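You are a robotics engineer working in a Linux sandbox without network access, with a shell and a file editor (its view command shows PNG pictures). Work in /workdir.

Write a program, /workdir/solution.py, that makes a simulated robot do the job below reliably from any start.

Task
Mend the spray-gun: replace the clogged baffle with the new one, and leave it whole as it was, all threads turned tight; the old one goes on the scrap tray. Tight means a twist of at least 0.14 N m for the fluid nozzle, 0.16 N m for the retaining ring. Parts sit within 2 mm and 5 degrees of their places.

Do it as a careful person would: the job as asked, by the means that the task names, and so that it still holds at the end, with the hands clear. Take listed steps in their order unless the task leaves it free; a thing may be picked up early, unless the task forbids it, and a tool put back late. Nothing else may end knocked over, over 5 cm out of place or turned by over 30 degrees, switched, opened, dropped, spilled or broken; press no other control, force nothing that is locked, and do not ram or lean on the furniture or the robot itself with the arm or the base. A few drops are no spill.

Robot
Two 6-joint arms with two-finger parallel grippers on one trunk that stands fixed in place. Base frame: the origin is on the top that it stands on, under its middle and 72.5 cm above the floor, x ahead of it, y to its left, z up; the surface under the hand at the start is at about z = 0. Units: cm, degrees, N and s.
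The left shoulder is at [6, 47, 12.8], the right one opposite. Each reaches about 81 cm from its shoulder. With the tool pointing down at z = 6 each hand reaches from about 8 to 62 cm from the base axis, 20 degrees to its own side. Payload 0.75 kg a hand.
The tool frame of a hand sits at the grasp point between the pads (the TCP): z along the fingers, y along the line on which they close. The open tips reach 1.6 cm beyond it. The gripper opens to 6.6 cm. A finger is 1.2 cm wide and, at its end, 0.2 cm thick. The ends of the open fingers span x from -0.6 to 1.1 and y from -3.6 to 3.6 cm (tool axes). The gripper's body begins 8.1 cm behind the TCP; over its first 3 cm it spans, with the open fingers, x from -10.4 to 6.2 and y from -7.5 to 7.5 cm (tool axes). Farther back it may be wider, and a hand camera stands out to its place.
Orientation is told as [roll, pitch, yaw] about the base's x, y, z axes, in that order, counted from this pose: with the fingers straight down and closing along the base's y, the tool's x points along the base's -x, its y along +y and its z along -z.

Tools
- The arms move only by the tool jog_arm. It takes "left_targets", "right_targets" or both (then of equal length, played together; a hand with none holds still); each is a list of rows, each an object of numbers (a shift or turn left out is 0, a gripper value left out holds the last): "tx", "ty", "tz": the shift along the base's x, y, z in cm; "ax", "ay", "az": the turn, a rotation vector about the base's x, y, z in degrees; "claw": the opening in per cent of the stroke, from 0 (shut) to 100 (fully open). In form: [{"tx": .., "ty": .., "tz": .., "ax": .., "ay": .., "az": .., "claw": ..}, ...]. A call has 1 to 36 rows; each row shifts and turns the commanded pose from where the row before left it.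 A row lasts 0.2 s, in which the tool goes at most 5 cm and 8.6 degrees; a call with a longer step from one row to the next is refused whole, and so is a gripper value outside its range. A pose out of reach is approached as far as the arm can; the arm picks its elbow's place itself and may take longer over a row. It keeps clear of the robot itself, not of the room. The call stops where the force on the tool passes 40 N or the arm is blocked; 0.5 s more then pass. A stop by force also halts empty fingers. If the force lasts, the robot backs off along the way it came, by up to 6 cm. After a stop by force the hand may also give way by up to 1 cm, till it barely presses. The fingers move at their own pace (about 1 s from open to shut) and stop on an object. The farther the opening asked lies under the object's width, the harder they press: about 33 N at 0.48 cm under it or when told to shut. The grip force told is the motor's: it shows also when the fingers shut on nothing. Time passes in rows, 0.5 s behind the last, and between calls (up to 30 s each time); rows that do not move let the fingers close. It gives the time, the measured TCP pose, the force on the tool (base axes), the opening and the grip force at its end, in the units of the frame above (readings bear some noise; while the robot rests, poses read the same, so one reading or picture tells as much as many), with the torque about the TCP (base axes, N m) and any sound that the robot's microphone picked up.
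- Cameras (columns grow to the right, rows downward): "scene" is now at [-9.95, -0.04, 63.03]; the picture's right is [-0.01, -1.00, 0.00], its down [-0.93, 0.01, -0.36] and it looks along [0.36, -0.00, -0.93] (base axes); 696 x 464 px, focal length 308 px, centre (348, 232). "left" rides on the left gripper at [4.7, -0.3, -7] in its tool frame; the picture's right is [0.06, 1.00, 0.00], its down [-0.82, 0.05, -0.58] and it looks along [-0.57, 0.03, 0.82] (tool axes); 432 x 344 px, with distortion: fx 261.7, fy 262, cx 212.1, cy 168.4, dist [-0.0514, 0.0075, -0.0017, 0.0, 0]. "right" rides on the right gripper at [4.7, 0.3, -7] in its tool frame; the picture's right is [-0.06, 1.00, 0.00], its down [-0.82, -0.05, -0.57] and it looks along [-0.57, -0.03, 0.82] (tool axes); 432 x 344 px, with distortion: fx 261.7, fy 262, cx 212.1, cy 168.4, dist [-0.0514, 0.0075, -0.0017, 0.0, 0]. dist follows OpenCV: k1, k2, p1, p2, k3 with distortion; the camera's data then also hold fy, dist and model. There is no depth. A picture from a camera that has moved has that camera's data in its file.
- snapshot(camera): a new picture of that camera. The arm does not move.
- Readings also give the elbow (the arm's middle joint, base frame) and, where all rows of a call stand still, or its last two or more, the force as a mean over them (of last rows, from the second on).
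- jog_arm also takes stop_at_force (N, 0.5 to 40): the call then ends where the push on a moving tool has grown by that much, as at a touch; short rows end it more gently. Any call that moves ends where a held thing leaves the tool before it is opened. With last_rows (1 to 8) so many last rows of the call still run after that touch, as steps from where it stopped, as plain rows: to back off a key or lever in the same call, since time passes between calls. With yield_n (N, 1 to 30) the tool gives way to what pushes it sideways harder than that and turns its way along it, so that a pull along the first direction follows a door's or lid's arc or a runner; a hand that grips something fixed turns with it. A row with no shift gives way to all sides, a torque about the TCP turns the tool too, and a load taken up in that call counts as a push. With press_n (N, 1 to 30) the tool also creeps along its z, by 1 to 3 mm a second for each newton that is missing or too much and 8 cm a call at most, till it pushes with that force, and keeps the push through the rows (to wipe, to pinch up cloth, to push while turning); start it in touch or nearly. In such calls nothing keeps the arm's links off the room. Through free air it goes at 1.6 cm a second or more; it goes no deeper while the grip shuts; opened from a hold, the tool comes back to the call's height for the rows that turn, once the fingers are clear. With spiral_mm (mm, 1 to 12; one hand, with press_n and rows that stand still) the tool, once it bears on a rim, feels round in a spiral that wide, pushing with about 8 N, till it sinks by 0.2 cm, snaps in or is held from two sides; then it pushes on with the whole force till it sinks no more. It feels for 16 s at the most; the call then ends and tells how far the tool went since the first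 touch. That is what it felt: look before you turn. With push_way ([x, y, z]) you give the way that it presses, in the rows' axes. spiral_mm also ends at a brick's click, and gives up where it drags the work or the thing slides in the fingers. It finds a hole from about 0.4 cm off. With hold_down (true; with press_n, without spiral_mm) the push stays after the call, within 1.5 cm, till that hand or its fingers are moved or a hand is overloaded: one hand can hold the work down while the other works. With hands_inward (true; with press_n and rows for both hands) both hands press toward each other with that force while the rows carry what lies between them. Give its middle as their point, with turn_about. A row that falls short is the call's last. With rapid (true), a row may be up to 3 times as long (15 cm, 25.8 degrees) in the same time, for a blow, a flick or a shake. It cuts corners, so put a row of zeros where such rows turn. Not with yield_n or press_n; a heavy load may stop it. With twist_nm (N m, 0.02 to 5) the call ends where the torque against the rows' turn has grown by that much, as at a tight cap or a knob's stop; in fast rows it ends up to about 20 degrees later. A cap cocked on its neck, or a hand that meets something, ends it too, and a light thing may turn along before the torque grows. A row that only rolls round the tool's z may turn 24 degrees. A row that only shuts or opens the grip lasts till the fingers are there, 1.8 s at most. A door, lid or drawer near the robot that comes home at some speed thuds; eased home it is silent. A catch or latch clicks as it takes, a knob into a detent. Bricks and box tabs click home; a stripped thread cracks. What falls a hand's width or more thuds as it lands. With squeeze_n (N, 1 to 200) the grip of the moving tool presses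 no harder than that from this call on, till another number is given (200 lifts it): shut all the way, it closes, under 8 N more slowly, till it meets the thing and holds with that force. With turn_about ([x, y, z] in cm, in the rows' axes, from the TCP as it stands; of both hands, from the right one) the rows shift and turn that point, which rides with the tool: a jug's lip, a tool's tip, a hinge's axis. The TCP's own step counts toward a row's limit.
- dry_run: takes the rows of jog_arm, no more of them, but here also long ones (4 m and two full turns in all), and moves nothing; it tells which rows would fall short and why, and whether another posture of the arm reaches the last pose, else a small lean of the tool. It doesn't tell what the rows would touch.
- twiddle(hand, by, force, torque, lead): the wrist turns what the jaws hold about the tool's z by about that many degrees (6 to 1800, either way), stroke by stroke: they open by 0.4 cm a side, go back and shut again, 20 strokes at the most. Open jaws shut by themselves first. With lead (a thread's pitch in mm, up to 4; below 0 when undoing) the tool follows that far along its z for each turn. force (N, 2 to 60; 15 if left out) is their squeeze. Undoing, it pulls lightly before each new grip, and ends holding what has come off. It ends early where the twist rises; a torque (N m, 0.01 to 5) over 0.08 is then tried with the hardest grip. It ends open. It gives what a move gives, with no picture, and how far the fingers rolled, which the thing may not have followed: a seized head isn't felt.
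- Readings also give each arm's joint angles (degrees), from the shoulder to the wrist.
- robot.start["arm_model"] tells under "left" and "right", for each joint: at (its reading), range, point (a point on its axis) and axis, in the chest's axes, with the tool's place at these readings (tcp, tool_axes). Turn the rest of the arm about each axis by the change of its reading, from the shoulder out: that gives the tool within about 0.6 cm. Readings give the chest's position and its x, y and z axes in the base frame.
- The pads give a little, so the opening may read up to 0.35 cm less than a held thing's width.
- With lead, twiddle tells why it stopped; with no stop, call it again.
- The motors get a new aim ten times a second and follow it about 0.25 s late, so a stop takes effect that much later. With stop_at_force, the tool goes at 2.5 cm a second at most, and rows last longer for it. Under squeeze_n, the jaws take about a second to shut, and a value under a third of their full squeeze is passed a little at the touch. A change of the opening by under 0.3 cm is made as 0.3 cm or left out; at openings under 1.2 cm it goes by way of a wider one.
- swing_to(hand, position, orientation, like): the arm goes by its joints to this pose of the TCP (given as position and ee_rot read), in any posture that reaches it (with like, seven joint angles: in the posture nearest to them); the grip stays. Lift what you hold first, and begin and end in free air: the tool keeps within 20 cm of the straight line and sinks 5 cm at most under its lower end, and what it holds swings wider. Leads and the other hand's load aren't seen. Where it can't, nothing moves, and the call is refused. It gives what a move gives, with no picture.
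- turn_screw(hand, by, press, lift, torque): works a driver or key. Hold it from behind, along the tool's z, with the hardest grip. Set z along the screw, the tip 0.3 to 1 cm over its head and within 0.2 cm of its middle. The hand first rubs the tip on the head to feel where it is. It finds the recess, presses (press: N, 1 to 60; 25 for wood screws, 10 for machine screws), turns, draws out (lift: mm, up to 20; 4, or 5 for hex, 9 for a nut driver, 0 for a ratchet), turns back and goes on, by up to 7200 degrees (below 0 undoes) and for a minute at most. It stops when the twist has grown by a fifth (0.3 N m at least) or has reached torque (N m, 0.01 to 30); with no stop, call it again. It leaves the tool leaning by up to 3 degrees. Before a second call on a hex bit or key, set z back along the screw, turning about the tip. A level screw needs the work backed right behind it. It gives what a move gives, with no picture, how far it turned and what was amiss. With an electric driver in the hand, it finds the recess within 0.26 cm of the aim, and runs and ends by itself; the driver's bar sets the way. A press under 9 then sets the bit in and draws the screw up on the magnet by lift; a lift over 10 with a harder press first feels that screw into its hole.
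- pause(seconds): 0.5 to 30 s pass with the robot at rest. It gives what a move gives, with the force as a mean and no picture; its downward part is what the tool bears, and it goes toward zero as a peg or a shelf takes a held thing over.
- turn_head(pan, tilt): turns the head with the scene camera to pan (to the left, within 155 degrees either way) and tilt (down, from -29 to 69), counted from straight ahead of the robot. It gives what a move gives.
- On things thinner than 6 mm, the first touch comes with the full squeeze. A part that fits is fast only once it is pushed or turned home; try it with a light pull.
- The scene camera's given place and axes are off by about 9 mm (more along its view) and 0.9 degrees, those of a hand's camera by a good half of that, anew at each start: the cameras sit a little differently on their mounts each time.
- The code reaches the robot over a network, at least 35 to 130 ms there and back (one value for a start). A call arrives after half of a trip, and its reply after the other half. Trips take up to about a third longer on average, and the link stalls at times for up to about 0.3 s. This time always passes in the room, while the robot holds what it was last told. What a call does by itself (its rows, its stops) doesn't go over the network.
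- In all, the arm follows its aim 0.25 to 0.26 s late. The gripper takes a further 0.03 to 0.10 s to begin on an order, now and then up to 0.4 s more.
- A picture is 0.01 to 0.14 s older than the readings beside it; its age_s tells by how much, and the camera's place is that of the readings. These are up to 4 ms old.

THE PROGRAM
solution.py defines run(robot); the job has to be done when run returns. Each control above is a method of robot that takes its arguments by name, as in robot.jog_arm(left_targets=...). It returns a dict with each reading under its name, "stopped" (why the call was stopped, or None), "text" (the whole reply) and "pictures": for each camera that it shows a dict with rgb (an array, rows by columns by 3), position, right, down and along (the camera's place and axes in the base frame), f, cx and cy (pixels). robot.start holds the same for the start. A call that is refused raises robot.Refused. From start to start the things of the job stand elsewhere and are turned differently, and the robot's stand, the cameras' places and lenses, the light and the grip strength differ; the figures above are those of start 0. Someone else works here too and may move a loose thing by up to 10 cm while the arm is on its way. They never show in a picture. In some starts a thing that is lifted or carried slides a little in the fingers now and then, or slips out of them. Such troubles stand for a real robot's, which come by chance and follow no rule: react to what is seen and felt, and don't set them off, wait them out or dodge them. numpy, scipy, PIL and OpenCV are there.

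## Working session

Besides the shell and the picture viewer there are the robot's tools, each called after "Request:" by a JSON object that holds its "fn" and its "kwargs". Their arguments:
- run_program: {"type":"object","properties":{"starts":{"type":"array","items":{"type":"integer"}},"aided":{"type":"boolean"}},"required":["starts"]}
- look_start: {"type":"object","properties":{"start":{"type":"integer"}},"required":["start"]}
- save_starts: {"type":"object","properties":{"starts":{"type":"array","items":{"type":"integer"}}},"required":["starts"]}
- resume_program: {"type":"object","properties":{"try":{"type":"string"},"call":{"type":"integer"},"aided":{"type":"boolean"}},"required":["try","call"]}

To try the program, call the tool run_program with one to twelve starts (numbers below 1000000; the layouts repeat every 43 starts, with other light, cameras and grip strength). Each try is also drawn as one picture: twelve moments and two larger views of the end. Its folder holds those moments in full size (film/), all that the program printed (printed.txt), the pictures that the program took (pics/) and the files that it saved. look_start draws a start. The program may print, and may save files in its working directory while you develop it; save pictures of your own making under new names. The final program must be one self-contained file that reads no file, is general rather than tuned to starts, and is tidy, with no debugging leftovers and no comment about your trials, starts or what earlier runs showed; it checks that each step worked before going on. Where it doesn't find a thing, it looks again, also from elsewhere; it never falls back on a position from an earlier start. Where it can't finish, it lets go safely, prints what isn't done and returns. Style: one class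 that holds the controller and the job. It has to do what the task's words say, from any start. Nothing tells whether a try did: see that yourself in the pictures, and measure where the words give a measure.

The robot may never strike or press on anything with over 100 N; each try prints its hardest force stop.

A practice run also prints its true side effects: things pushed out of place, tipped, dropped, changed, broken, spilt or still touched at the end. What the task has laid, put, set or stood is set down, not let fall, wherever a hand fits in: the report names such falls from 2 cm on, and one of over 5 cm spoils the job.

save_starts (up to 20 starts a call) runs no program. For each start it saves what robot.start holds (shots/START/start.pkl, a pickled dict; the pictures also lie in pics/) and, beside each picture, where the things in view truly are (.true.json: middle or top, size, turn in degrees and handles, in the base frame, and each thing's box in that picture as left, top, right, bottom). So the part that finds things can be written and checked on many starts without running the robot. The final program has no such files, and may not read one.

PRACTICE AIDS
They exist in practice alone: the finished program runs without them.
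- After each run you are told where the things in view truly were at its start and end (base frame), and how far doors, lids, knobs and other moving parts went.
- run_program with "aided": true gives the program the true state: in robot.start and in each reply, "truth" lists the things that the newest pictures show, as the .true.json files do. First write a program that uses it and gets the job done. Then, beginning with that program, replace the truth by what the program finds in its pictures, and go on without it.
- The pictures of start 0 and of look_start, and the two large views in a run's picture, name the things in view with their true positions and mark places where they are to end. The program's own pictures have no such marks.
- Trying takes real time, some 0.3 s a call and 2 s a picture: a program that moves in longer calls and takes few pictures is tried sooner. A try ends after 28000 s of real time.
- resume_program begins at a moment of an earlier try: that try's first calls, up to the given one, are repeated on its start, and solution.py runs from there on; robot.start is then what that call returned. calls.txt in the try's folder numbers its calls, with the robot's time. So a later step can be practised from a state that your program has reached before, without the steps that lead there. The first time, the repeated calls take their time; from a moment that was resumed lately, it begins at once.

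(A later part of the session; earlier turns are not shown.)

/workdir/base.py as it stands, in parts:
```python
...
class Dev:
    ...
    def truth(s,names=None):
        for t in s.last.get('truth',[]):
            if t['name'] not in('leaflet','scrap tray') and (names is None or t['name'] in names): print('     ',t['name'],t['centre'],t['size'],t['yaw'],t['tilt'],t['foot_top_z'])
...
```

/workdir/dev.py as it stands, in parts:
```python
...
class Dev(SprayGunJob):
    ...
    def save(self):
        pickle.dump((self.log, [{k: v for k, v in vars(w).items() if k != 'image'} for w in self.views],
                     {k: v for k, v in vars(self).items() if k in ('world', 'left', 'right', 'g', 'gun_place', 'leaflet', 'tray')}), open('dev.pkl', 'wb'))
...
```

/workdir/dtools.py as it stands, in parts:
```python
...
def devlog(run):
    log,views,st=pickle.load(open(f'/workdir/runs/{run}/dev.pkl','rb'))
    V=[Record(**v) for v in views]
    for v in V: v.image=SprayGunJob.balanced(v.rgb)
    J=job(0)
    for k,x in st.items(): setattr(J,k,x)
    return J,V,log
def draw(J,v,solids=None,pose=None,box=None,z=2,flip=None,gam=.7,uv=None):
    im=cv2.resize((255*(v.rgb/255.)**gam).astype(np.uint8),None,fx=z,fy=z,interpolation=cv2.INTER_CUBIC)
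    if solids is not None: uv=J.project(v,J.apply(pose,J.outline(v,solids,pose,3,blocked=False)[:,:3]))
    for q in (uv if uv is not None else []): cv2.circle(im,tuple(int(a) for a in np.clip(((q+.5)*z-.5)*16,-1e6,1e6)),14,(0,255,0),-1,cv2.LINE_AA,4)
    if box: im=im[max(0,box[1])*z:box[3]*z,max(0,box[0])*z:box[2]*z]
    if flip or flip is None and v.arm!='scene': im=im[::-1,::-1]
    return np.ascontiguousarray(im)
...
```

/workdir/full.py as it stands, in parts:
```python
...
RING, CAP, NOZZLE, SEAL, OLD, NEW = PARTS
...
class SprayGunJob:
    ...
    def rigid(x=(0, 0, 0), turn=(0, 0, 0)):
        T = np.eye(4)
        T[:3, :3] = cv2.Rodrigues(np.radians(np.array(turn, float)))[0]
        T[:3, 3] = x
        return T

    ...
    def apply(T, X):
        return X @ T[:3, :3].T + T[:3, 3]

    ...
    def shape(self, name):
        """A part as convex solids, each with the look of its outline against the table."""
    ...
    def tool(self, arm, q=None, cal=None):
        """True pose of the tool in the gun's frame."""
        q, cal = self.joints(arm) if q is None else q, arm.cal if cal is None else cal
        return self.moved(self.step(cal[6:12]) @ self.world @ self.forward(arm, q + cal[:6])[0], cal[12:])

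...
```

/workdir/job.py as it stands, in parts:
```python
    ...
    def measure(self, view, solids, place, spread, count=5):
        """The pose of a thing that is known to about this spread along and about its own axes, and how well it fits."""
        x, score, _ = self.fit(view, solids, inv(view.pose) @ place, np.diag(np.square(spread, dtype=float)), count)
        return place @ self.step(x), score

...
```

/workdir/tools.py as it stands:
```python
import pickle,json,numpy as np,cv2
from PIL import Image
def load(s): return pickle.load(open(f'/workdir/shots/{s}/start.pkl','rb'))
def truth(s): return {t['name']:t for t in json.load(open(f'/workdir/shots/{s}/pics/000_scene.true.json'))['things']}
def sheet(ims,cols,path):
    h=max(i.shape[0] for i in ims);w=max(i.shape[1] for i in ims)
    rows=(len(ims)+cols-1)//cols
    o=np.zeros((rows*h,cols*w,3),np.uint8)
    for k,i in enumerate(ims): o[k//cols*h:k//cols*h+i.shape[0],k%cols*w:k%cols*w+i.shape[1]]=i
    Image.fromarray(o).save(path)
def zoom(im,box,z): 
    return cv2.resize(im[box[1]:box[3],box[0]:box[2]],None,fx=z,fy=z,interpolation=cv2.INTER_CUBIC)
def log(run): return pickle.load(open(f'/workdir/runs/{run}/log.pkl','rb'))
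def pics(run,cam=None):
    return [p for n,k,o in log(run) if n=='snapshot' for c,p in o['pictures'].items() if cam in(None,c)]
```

```bash
cd /workdir; for r in runs/016_*; do grep -h -A1 "close_on clogged" $r/log.txt | cut -c14-170; grep -h "hold.*clogged" $r/log.txt | sed -n 2,3p | cut -c14-170; done; awk '/> scrap/{f=1} f' runs/016_start5/log.txt | grep -v "scene [ansfr]" | head -24 | cut -c1-200
```

```text
    close_on clogged baffle [ 0.   0.  11.8] -> None p [-0.09 -0.26 14.01] zax [ 3.05 17.01] yaw 79.8 F [-0.4, -4.1, -0.6] Tz -0.03 gap 3.2 33.3
    hold 41 clogged baffle [0.68, 0.71] in hand [ 0.12 -0.02  2.35] ax [-18.17   0.14] gap 3.18 est [ 0.09  0.33 19.5 ] yaw 0.4 true [0.1 0.1] 19.60 yaw -87.
  hold 43 clogged baffle [0.83, 0.83] in hand [ 0.13 -0.03  2.35] ax [-18.29   0.31] gap 3.18 est [  9.56 -29.03  10.7 ] yaw -18.7 true [  9.5 -29.4] 10.90 y
  hold 45 clogged baffle [0.84, 0.84] in hand [ 0.13 -0.03  2.35] ax [-18.22   0.32] gap 3.18 est [  8.8  -28.52  10.05] yaw -19.3 true [  8.7 -28.9] 10.20 y
    close_on clogged baffle [ 0.   0.  11.8] -> None p [-0.08 -0.08 14.  ] zax [1.32 9.5 ] yaw 80.3 F [-1.4, -4.9, -1.2] Tz -0.02 gap 3.2 33.4
    hold 41 clogged baffle [0.89, 0.9] in hand [ 0.11 -0.01  2.36] ax [-9.89  0.45] gap 3.2 est [-0.18  0.2  19.21] yaw 1.3 true [-0.2  0. ] 19.30 yaw -89.0 
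  hold 43 clogged baffle [0.78, 0.79] in hand [ 0.08 -0.02  2.39] ax [-9.54  0.15] gap 3.2 est [ -8.05 -24.97  10.63] yaw -21.3 true [ -8.  -25.3] 10.60 yaw 
    hold 44 clogged baffle [0.78, 0.79] in hand [ 0.08 -0.02  2.4 ] ax [-9.2   0.08] gap 3.2 est [ -8.04 -24.96  10.62] yaw -21.8 true [ -8.  -25.3] 10.50 ya
    close_on clogged baffle [ 0.   0.  11.8] -> None p [-0.08 -0.37 14.1 ] zax [ 4.09 24.77] yaw 80.0 F [0.9, 1.1, 0.8] Tz 0.01 gap 3.23 32.9
    hold 41 clogged baffle [0.87, 0.87] in hand [ 0.62 -0.02  2.24] ax [-25.33   0.47] gap 3.23 est [-0.06 -0.09 19.3 ] yaw 1.3 true [ 0.  -0.2] 19.20 yaw -8
  hold 43 clogged baffle [0.87, 0.87] in hand [ 0.62 -0.02  2.25] ax [-25.35   0.62] gap 3.23 est [  5.23 -24.77  10.61] yaw -19.0 true [  5.5 -24.7] 10.60 y
    hold 44 clogged baffle [0.87, 0.87] in hand [ 0.62 -0.02  2.25] ax [-25.35   0.63] gap 3.23 est [  5.23 -24.77  10.61] yaw -19.0 true [  5.5 -24.7] 10.50
    close_on clogged baffle [ 0.   0.  11.8] -> None p [-0.03  0.05 14.06] zax [2.02 9.46] yaw 79.8 F [-0.1, -0.5, 0.3] Tz -0.01 gap 3.22 32.7
    hold 41 clogged baffle [0.92, 0.92] in hand [0.26 0.01 2.3 ] ax [-9.8  -0.23] gap 3.22 est [-0.05  0.02 19.2 ] yaw -0.2 true [-0.1 -0.2] 19.30 yaw -90.0 
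  hold 43 clogged baffle [0.86, 0.86] in hand [0.26 0.   2.31] ax [-9.72 -0.41] gap 3.22 est [-11.18 -24.4   10.53] yaw -20.1 true [-11.3 -24.6] 10.40 yaw -1
    hold 44 clogged baffle [0.88, 0.88] in hand [0.25 0.   2.31] ax [-9.72 -0.58] gap 3.22 est [-11.18 -24.4   10.53] yaw -21.0 true [-11.3 -24.7] 10.30 yaw 
    close_on clogged baffle [ 0.   0.  11.8] -> None p [-0.02  0.03 14.04] zax [ 3.12 17.69] yaw 79.8 F [1.3, 4.3, 1.3] Tz 0.0 gap 3.22 33.2
    hold 41 clogged baffle [0.82, 0.83] in hand [ 0.47 -0.    2.3 ] ax [-18.18   0.17] gap 3.22 est [-0.05  0.02 18.93] yaw 1.0 true [-0.1 -0.2] 19.00 yaw -9
  hold 43 clogged baffle [0.84, 0.84] in hand [ 0.47 -0.01  2.3 ] ax [-18.32   0.11] gap 3.22 est [ -3.61 -32.35  11.04] yaw -18.7 true [ -3.8 -32.6] 11.10 y
    hold 44 clogged baffle [0.83, 0.83] in hand [ 0.47 -0.    2.3 ] ax [-18.35  -0.06] gap 3.22 est [ -3.61 -32.35  11.04] yaw -19.1 true [ -3.8 -32.7] 11.10
    close_on clogged baffle [ 0.   0.  11.8] -> None p [ 0.04 -0.21 14.23] zax [ 2.92 17.39] yaw 79.8 F [-0.6, 1.2, 0.3] Tz 0.01 gap 3.19 32.6
    hold 41 clogged baffle [0.76, 0.79] in hand [ 0.33 -0.02  2.58] ax [-17.98   0.1 ] gap 3.19 est [ 0.13  0.3  18.97] yaw 1.1 true [0.1 0.1] 19.10 yaw -90.
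  hold 43 clogged baffle [0.62, 0.71] in hand [ 0.44 -0.03  2.84] ax [-21.29   0.51] gap 3.16 est [ -7.23 -23.22  10.74] yaw -17.9 true [ -7.5 -23.4] 10.80 y
    hold 44 clogged baffle [0.7, 0.7] in hand [ 0.44 -0.03  2.84] ax [-21.29   0.5 ] gap 3.16 est [ -7.23 -23.22  10.74] yaw -18.0 true [ -7.5 -23.4] 10.70 y
    close_on clogged baffle [ 0.   0.  11.8] -> None p [-0.04 -0.14 14.28] zax [ 3.26 17.31] yaw 79.8 F [-0.2, -6.7, 0.2] Tz 0.03 gap 3.23 32.7
    hold 41 clogged baffle [0.84, 0.85] in hand [ 0.43 -0.01  2.55] ax [-18.25  -0.32] gap 3.2 est [-0.12  0.34 18.68] yaw 0.3 true [-0.1  0.1] 18.70 yaw -90
  hold 43 clogged baffle [0.81, 0.82] in hand [ 0.42 -0.01  2.56] ax [-18.14   0.  ] gap 3.2 est [  1.63 -24.48  10.85] yaw -18.2 true [  1.1 -24.7] 10.90 ya
    hold 44 clogged baffle [0.82, 0.83] in hand [ 0.42 -0.01  2.57] ax [-17.91   0.16] gap 3.2 est [  1.64 -24.47  10.84] yaw -17.7 true [  1.1 -24.7] 10.80 
    close_on clogged baffle [ 0.   0.  11.8] -> None p [-0.04 -0.24 14.1 ] zax [ 4.52 25.1 ] yaw 79.8 F [-1.6, -3.5, -0.6] Tz -0.02 gap 3.23 32.6
    hold 41 clogged baffle [0.84, 0.84] in hand [ 0.75 -0.03  2.11] ax [-25.58   0.13] gap 3.23 est [ 0.01 -0.24 18.84] yaw 0.1 true [ 0.1 -0.2] 18.70 yaw -9
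  hold 43 clogged baffle [0.83, 0.82] in hand [ 0.78 -0.04  2.08] ax [-25.73   0.34] gap 3.21 est [  0.93 -29.85  10.47] yaw -19.7 true [  0.9 -29.9] 10.40 y
    hold 44 clogged baffle [0.84, 0.84] in hand [ 0.78 -0.04  2.07] ax [-25.88   0.39] gap 3.21 est [  0.92 -29.86  10.48] yaw -19.7 true [  0.8 -30. ] 10.20
    close_on clogged baffle [ 0.   0.  11.8] -> None p [-0.01 -0.16 14.08] zax [ 3.03 17.54] yaw 79.8 F [-0.3, -0.1, -0.1] Tz -0.02 gap 3.24 33.3
    hold 41 clogged baffle [0.84, 0.84] in hand [0.38 0.01 2.32] ax [-18.09  -0.03] gap 3.21 est [ 0.02 -0.17 19.03] yaw -0.6 true [ 0.  -0.3] 19.10 yaw -89.
  hold 43 clogged baffle [0.72, 0.72] in hand [0.38 0.01 2.33] ax [-18.1    0.14] gap 3.21 est [ -2.98 -27.92  10.73] yaw -20.0 true [ -3.  -28.2] 10.70 yaw 
  hold 45 clogged baffle [0.73, 0.73] in hand [0.38 0.01 2.33] ax [-17.94  -0.17] gap 3.21 est [ -2.55 -28.13  10.1 ] yaw -21.1 true [ -2.6 -28.4] 10.10 yaw 
    close_on clogged baffle [ 0.   0.  11.8] -> None p [-0.05 -0.02 14.2 ] zax [2.11 9.89] yaw 79.7 F [-0.5, -0.7, -0.2] Tz -0.01 gap 3.2 32.8
    hold 41 clogged baffle [0.88, 0.9] in hand [ 0.16 -0.01  2.49] ax [-10.5   -0.15] gap 3.2 est [ 0.04  0.31 19.23] yaw 1.7 true [0.  0.1] 19.40 yaw -90.0 
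  hold 43 clogged baffle [0.74, 0.75] in hand [ 0.14 -0.01  2.52] ax [-10.05   0.11] gap 3.2 est [-12.64 -19.35  10.58] yaw -15.8 true [-13.1 -19.4] 10.60 ya
    hold 44 clogged baffle [0.73, 0.74] in hand [ 0.14 -0.02  2.53] ax [-9.6  0.3] gap 3.2 est [-12.64 -19.35  10.58] yaw -14.3 true [-13.1 -19.4] 10.50 yaw 
    close_on clogged baffle [ 0.   0.  11.8] -> None p [-0.08 -0.18 13.91] zax [ 3.26 17.2 ] yaw 79.8 F [0.3, 4.2, -0.8] Tz -0.03 gap 3.19 33.4
    hold 41 clogged baffle [0.83, 0.84] in hand [ 0.21 -0.02  2.26] ax [-17.68  -0.16] gap 3.19 est [-0.03 -0.08 19.22] yaw 0.4 true [-0.1 -0.4] 19.30 yaw -8
  hold 43 clogged baffle [0.87, 0.87] in hand [ 0.21 -0.03  2.27] ax [-17.63   0.  ] gap 3.19 est [ -4.91 -34.56  11.  ] yaw -19.3 true [ -5.4 -34.9] 11.00 y
  hold 45 clogged baffle [0.86, 0.86] in hand [ 0.21 -0.02  2.27] ax [-17.51   0.26] gap 3.19 est [ -4.71 -34.82  10.15] yaw -18.0 true [ -5.2 -35.1] 10.20 y
    close_on clogged baffle [ 0.   0.  11.8] -> None p [ 0.03 -0.05 14.01] zax [ 3.16 17.63] yaw 79.9 F [0.0, 6.6, 3.9] Tz -0.06 gap 3.22 32.9
    hold 41 clogged baffle [0.89, 0.9] in hand [ 0.39 -0.    2.35] ax [-18.07  -0.04] gap 3.22 est [ 0.01  0.07 19.19] yaw 1.6 true [ 0.  -0.2] 19.40 yaw -90
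  hold 43 clogged baffle [0.87, 0.88] in hand [ 0.39 -0.    2.37] ax [-17.89   0.01] gap 3.22 est [  3.28 -32.07  10.7 ] yaw -18.5 true [  2.8 -32.4] 10.70 y
    hold 44 clogged baffle [0.87, 0.87] in hand [ 0.39 -0.    2.37] ax [-17.83   0.01] gap 3.22 est [  3.28 -32.07  10.7 ] yaw -18.6 true [  2.8 -32.4] 10.60
 234  373.2  > scrap
 234  373.2    > survey
 235  373.2      find_tray True [0.4, 0.82]
 236  378.3    travel [ -2.86 -28.37  12.37] -> None p [ -3.16 -28.26  13.05] zax [ 8.9  16.05] yaw 59.9 F [-0.2, 1.4, 3.2] Tz -0.05 gap 3.21 32.9
 237  378.3    hold 43 clogged baffle [0.72, 0.72] in hand [0.38 0.01 2.33] ax [-18.1    0.14] gap 3.21 est [ -2.98 -27.92  10.73] yaw -20.0 true [ -3.  -28.2] 10.70 yaw -109.0 tilt 2
 237  378.3    find_tray False [0.05, 0.1]
 238  382.9    travel [ 13.29 -53.15  30.  ] -> None p [ 13.38 -53.06  29.81] zax [-0.11 -0.34] yaw 0.0 F [-3.3, -0.1, -5.4] Tz -0.01 gap 3.21 33.1
 238  382.9  > scrap
 238  382.9    > survey
 239  382.9      find_tray True [0.4, 0.84]
 240  387.4    travel [ -2.85 -28.37  12.38] -> None p [ -2.72 -28.48  12.42] zax [ 8.9  16.07] yaw 59.9 F [0.7, 0.7, 4.0] Tz -0.04 gap 3.21 33.4
 241  387.4    hold 45 clogged baffle [0.73, 0.73] in hand [0.38 0.01 2.33] ax [-17.94  -0.17] gap 3.21 est [ -2.55 -28.13  10.1 ] yaw -21.1 true [ -2.6 -28.4] 10.10 yaw -109.0 tilt 2
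 241  387.4    find_tray False [0.11, 0.11]
 242  392.1    travel [ 13.29 -53.15  30.  ] -> None p [ 13.16 -53.05  29.85] zax [-0.2  -0.03] yaw 0.3 F [-3.7, 0.3, -5.2] Tz -0.01 gap 3.21 33.4
 242  392.1  > scrap
 242  392.1    > survey
 243  392.1      find_tray True [0.41, 0.83]
 244  396.6    travel [ -2.87 -28.36  12.38] -> None p [ -2.92 -28.28  12.69] zax [ 9.12 15.83] yaw 60.1 F [0.2, -0.3, 3.1] Tz -0.04 gap 3.21 33.0
 245  396.6    hold 47 clogged baffle [0.74, 0.74] in hand [0.37 0.01 2.34] ax [-17.77   0.06] gap 3.21 est [ -2.74 -27.94  10.36] yaw -20.3 true [ -2.8 -28.2] 10.30 yaw -108.0 tilt 1
 245  396.6    find_tray False [0.09, 0.11]
 246  401.2    travel [ 13.29 -53.15  30.  ] -> None p [ 13.21 -52.85  29.73] zax [-0.32 -0.15] yaw 0.1 F [-3.2, -0.7, -5.4] Tz -0.04 gap 3.21 33.3
 246  401.2  > scrap
 246  401.2    > survey
 247  401.2      find_tray True [0.4, 0.83]
```

```bash
cd /workdir; cat > t16.py <<'E'
from dtools import *
ims=[]
for run,ks in (('016_start5',(40,41,43)),('016_start2',(40,43,44)),('016_start0',(43,45)),('016_start8',(43,))):
    J,V,log=devlog(run)
    for k in ks: ims.append(draw(J,V[k],z=1,flip=False))
im=np.vstack([np.hstack(ims[i:i+3]) for i in range(0,9,3)]); Image.fromarray(im).save('tmp/a.png')
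E
python3 t16.py
```

```text
(no output)
```

View /workdir/tmp/a.png

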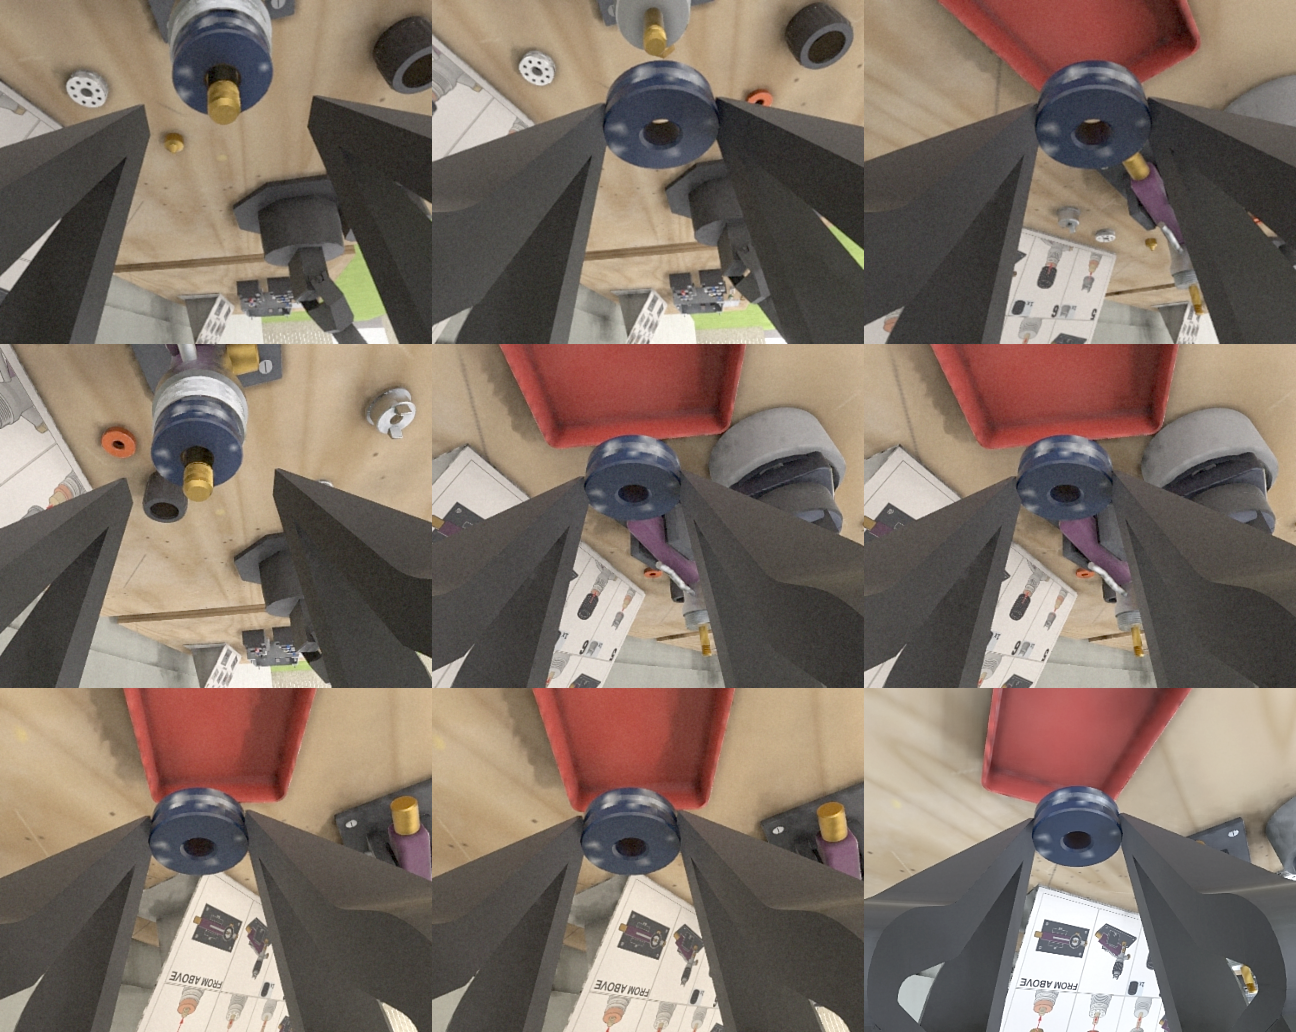

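```bash
cd /workdir; cat > t17.py <<'E'
from dtools import *
for s in (0,1,2,3,4,5,6,8,12,13,19):
    J,V,log=devlog('016_start%d'%s); arm=J.right
    k=next(i for i,v in enumerate(V) if v.held==OLD); v=V[k-1]; w=V[k]
    v.pose=J.tool(arm,v.q,w.cal)@arm.mount
    P,sc=J.measure(v,J.shape(OLD),J.rigid((0,0,11.8)),(0.15,.15,.1,.3,.3,3),3)
    e=J.apply(P,np.array([0,0,.6]))-(0,0,12.4)
    H=V[k+2].hold; e2=J.apply(w.tool@H,np.array([0,0,.6]))-(np.array(w.truth[OLD]['centre'])-J.g)
    print(s,'%.2f'%sc,e,e2)
E
python3 t17.py
```

```text
Traceback (most recent call last):
  File "/workdir/t17.py", line 4, in <module>
    k=next(i for i,v in enumerate(V) if v.held==OLD); v=V[k-1]; w=V[k]
  File "/workdir/t17.py", line 4, in <genexpr>
    k=next(i for i,v in enumerate(V) if v.held==OLD); v=V[k-1]; w=V[k]
                                        ^^^^^^
AttributeError: 'types.SimpleNamespace' object has no attribute 'held'
```

```bash
cd /workdir; sed -i 's/if v.held==OLD/if getattr(v,"held",0)==OLD/' t17.py; python3 t17.py
```

```text
0 0.53 [-0.02 -0.05  0.1 ] [-0.01  0.24 -0.2 ]
1 0.57 [0.05 0.03 0.02] [ 0.01  0.21 -0.19]
2 0.47 [-0.01 -0.04  0.08] [ 0.03  0.21 -0.13]
3 0.57 [-0.02  0.02  0.03] [-0.01  0.25 -0.12]
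4 0.59 [-0.   -0.03  0.05] [-0.09 -0.03  0.04]
5 0.55 [-0.01 -0.03  0.07] [ 0.02  0.15 -0.07]
6 0.60 [-0.   -0.02  0.06] [ 0.04  0.21 -0.17]
8 0.62 [-0.01 -0.03  0.07] [ 0.01  0.28 -0.21]
12 0.61 [ 0.01 -0.02  0.03] [-0.06  0.12 -0.  ]
13 0.65 [-0.04 -0.01  0.08] [ 0.05  0.22 -0.1 ]
19 0.59 [-0.03  0.05 -0.01] [ 0.05  0.23 -0.07]
```

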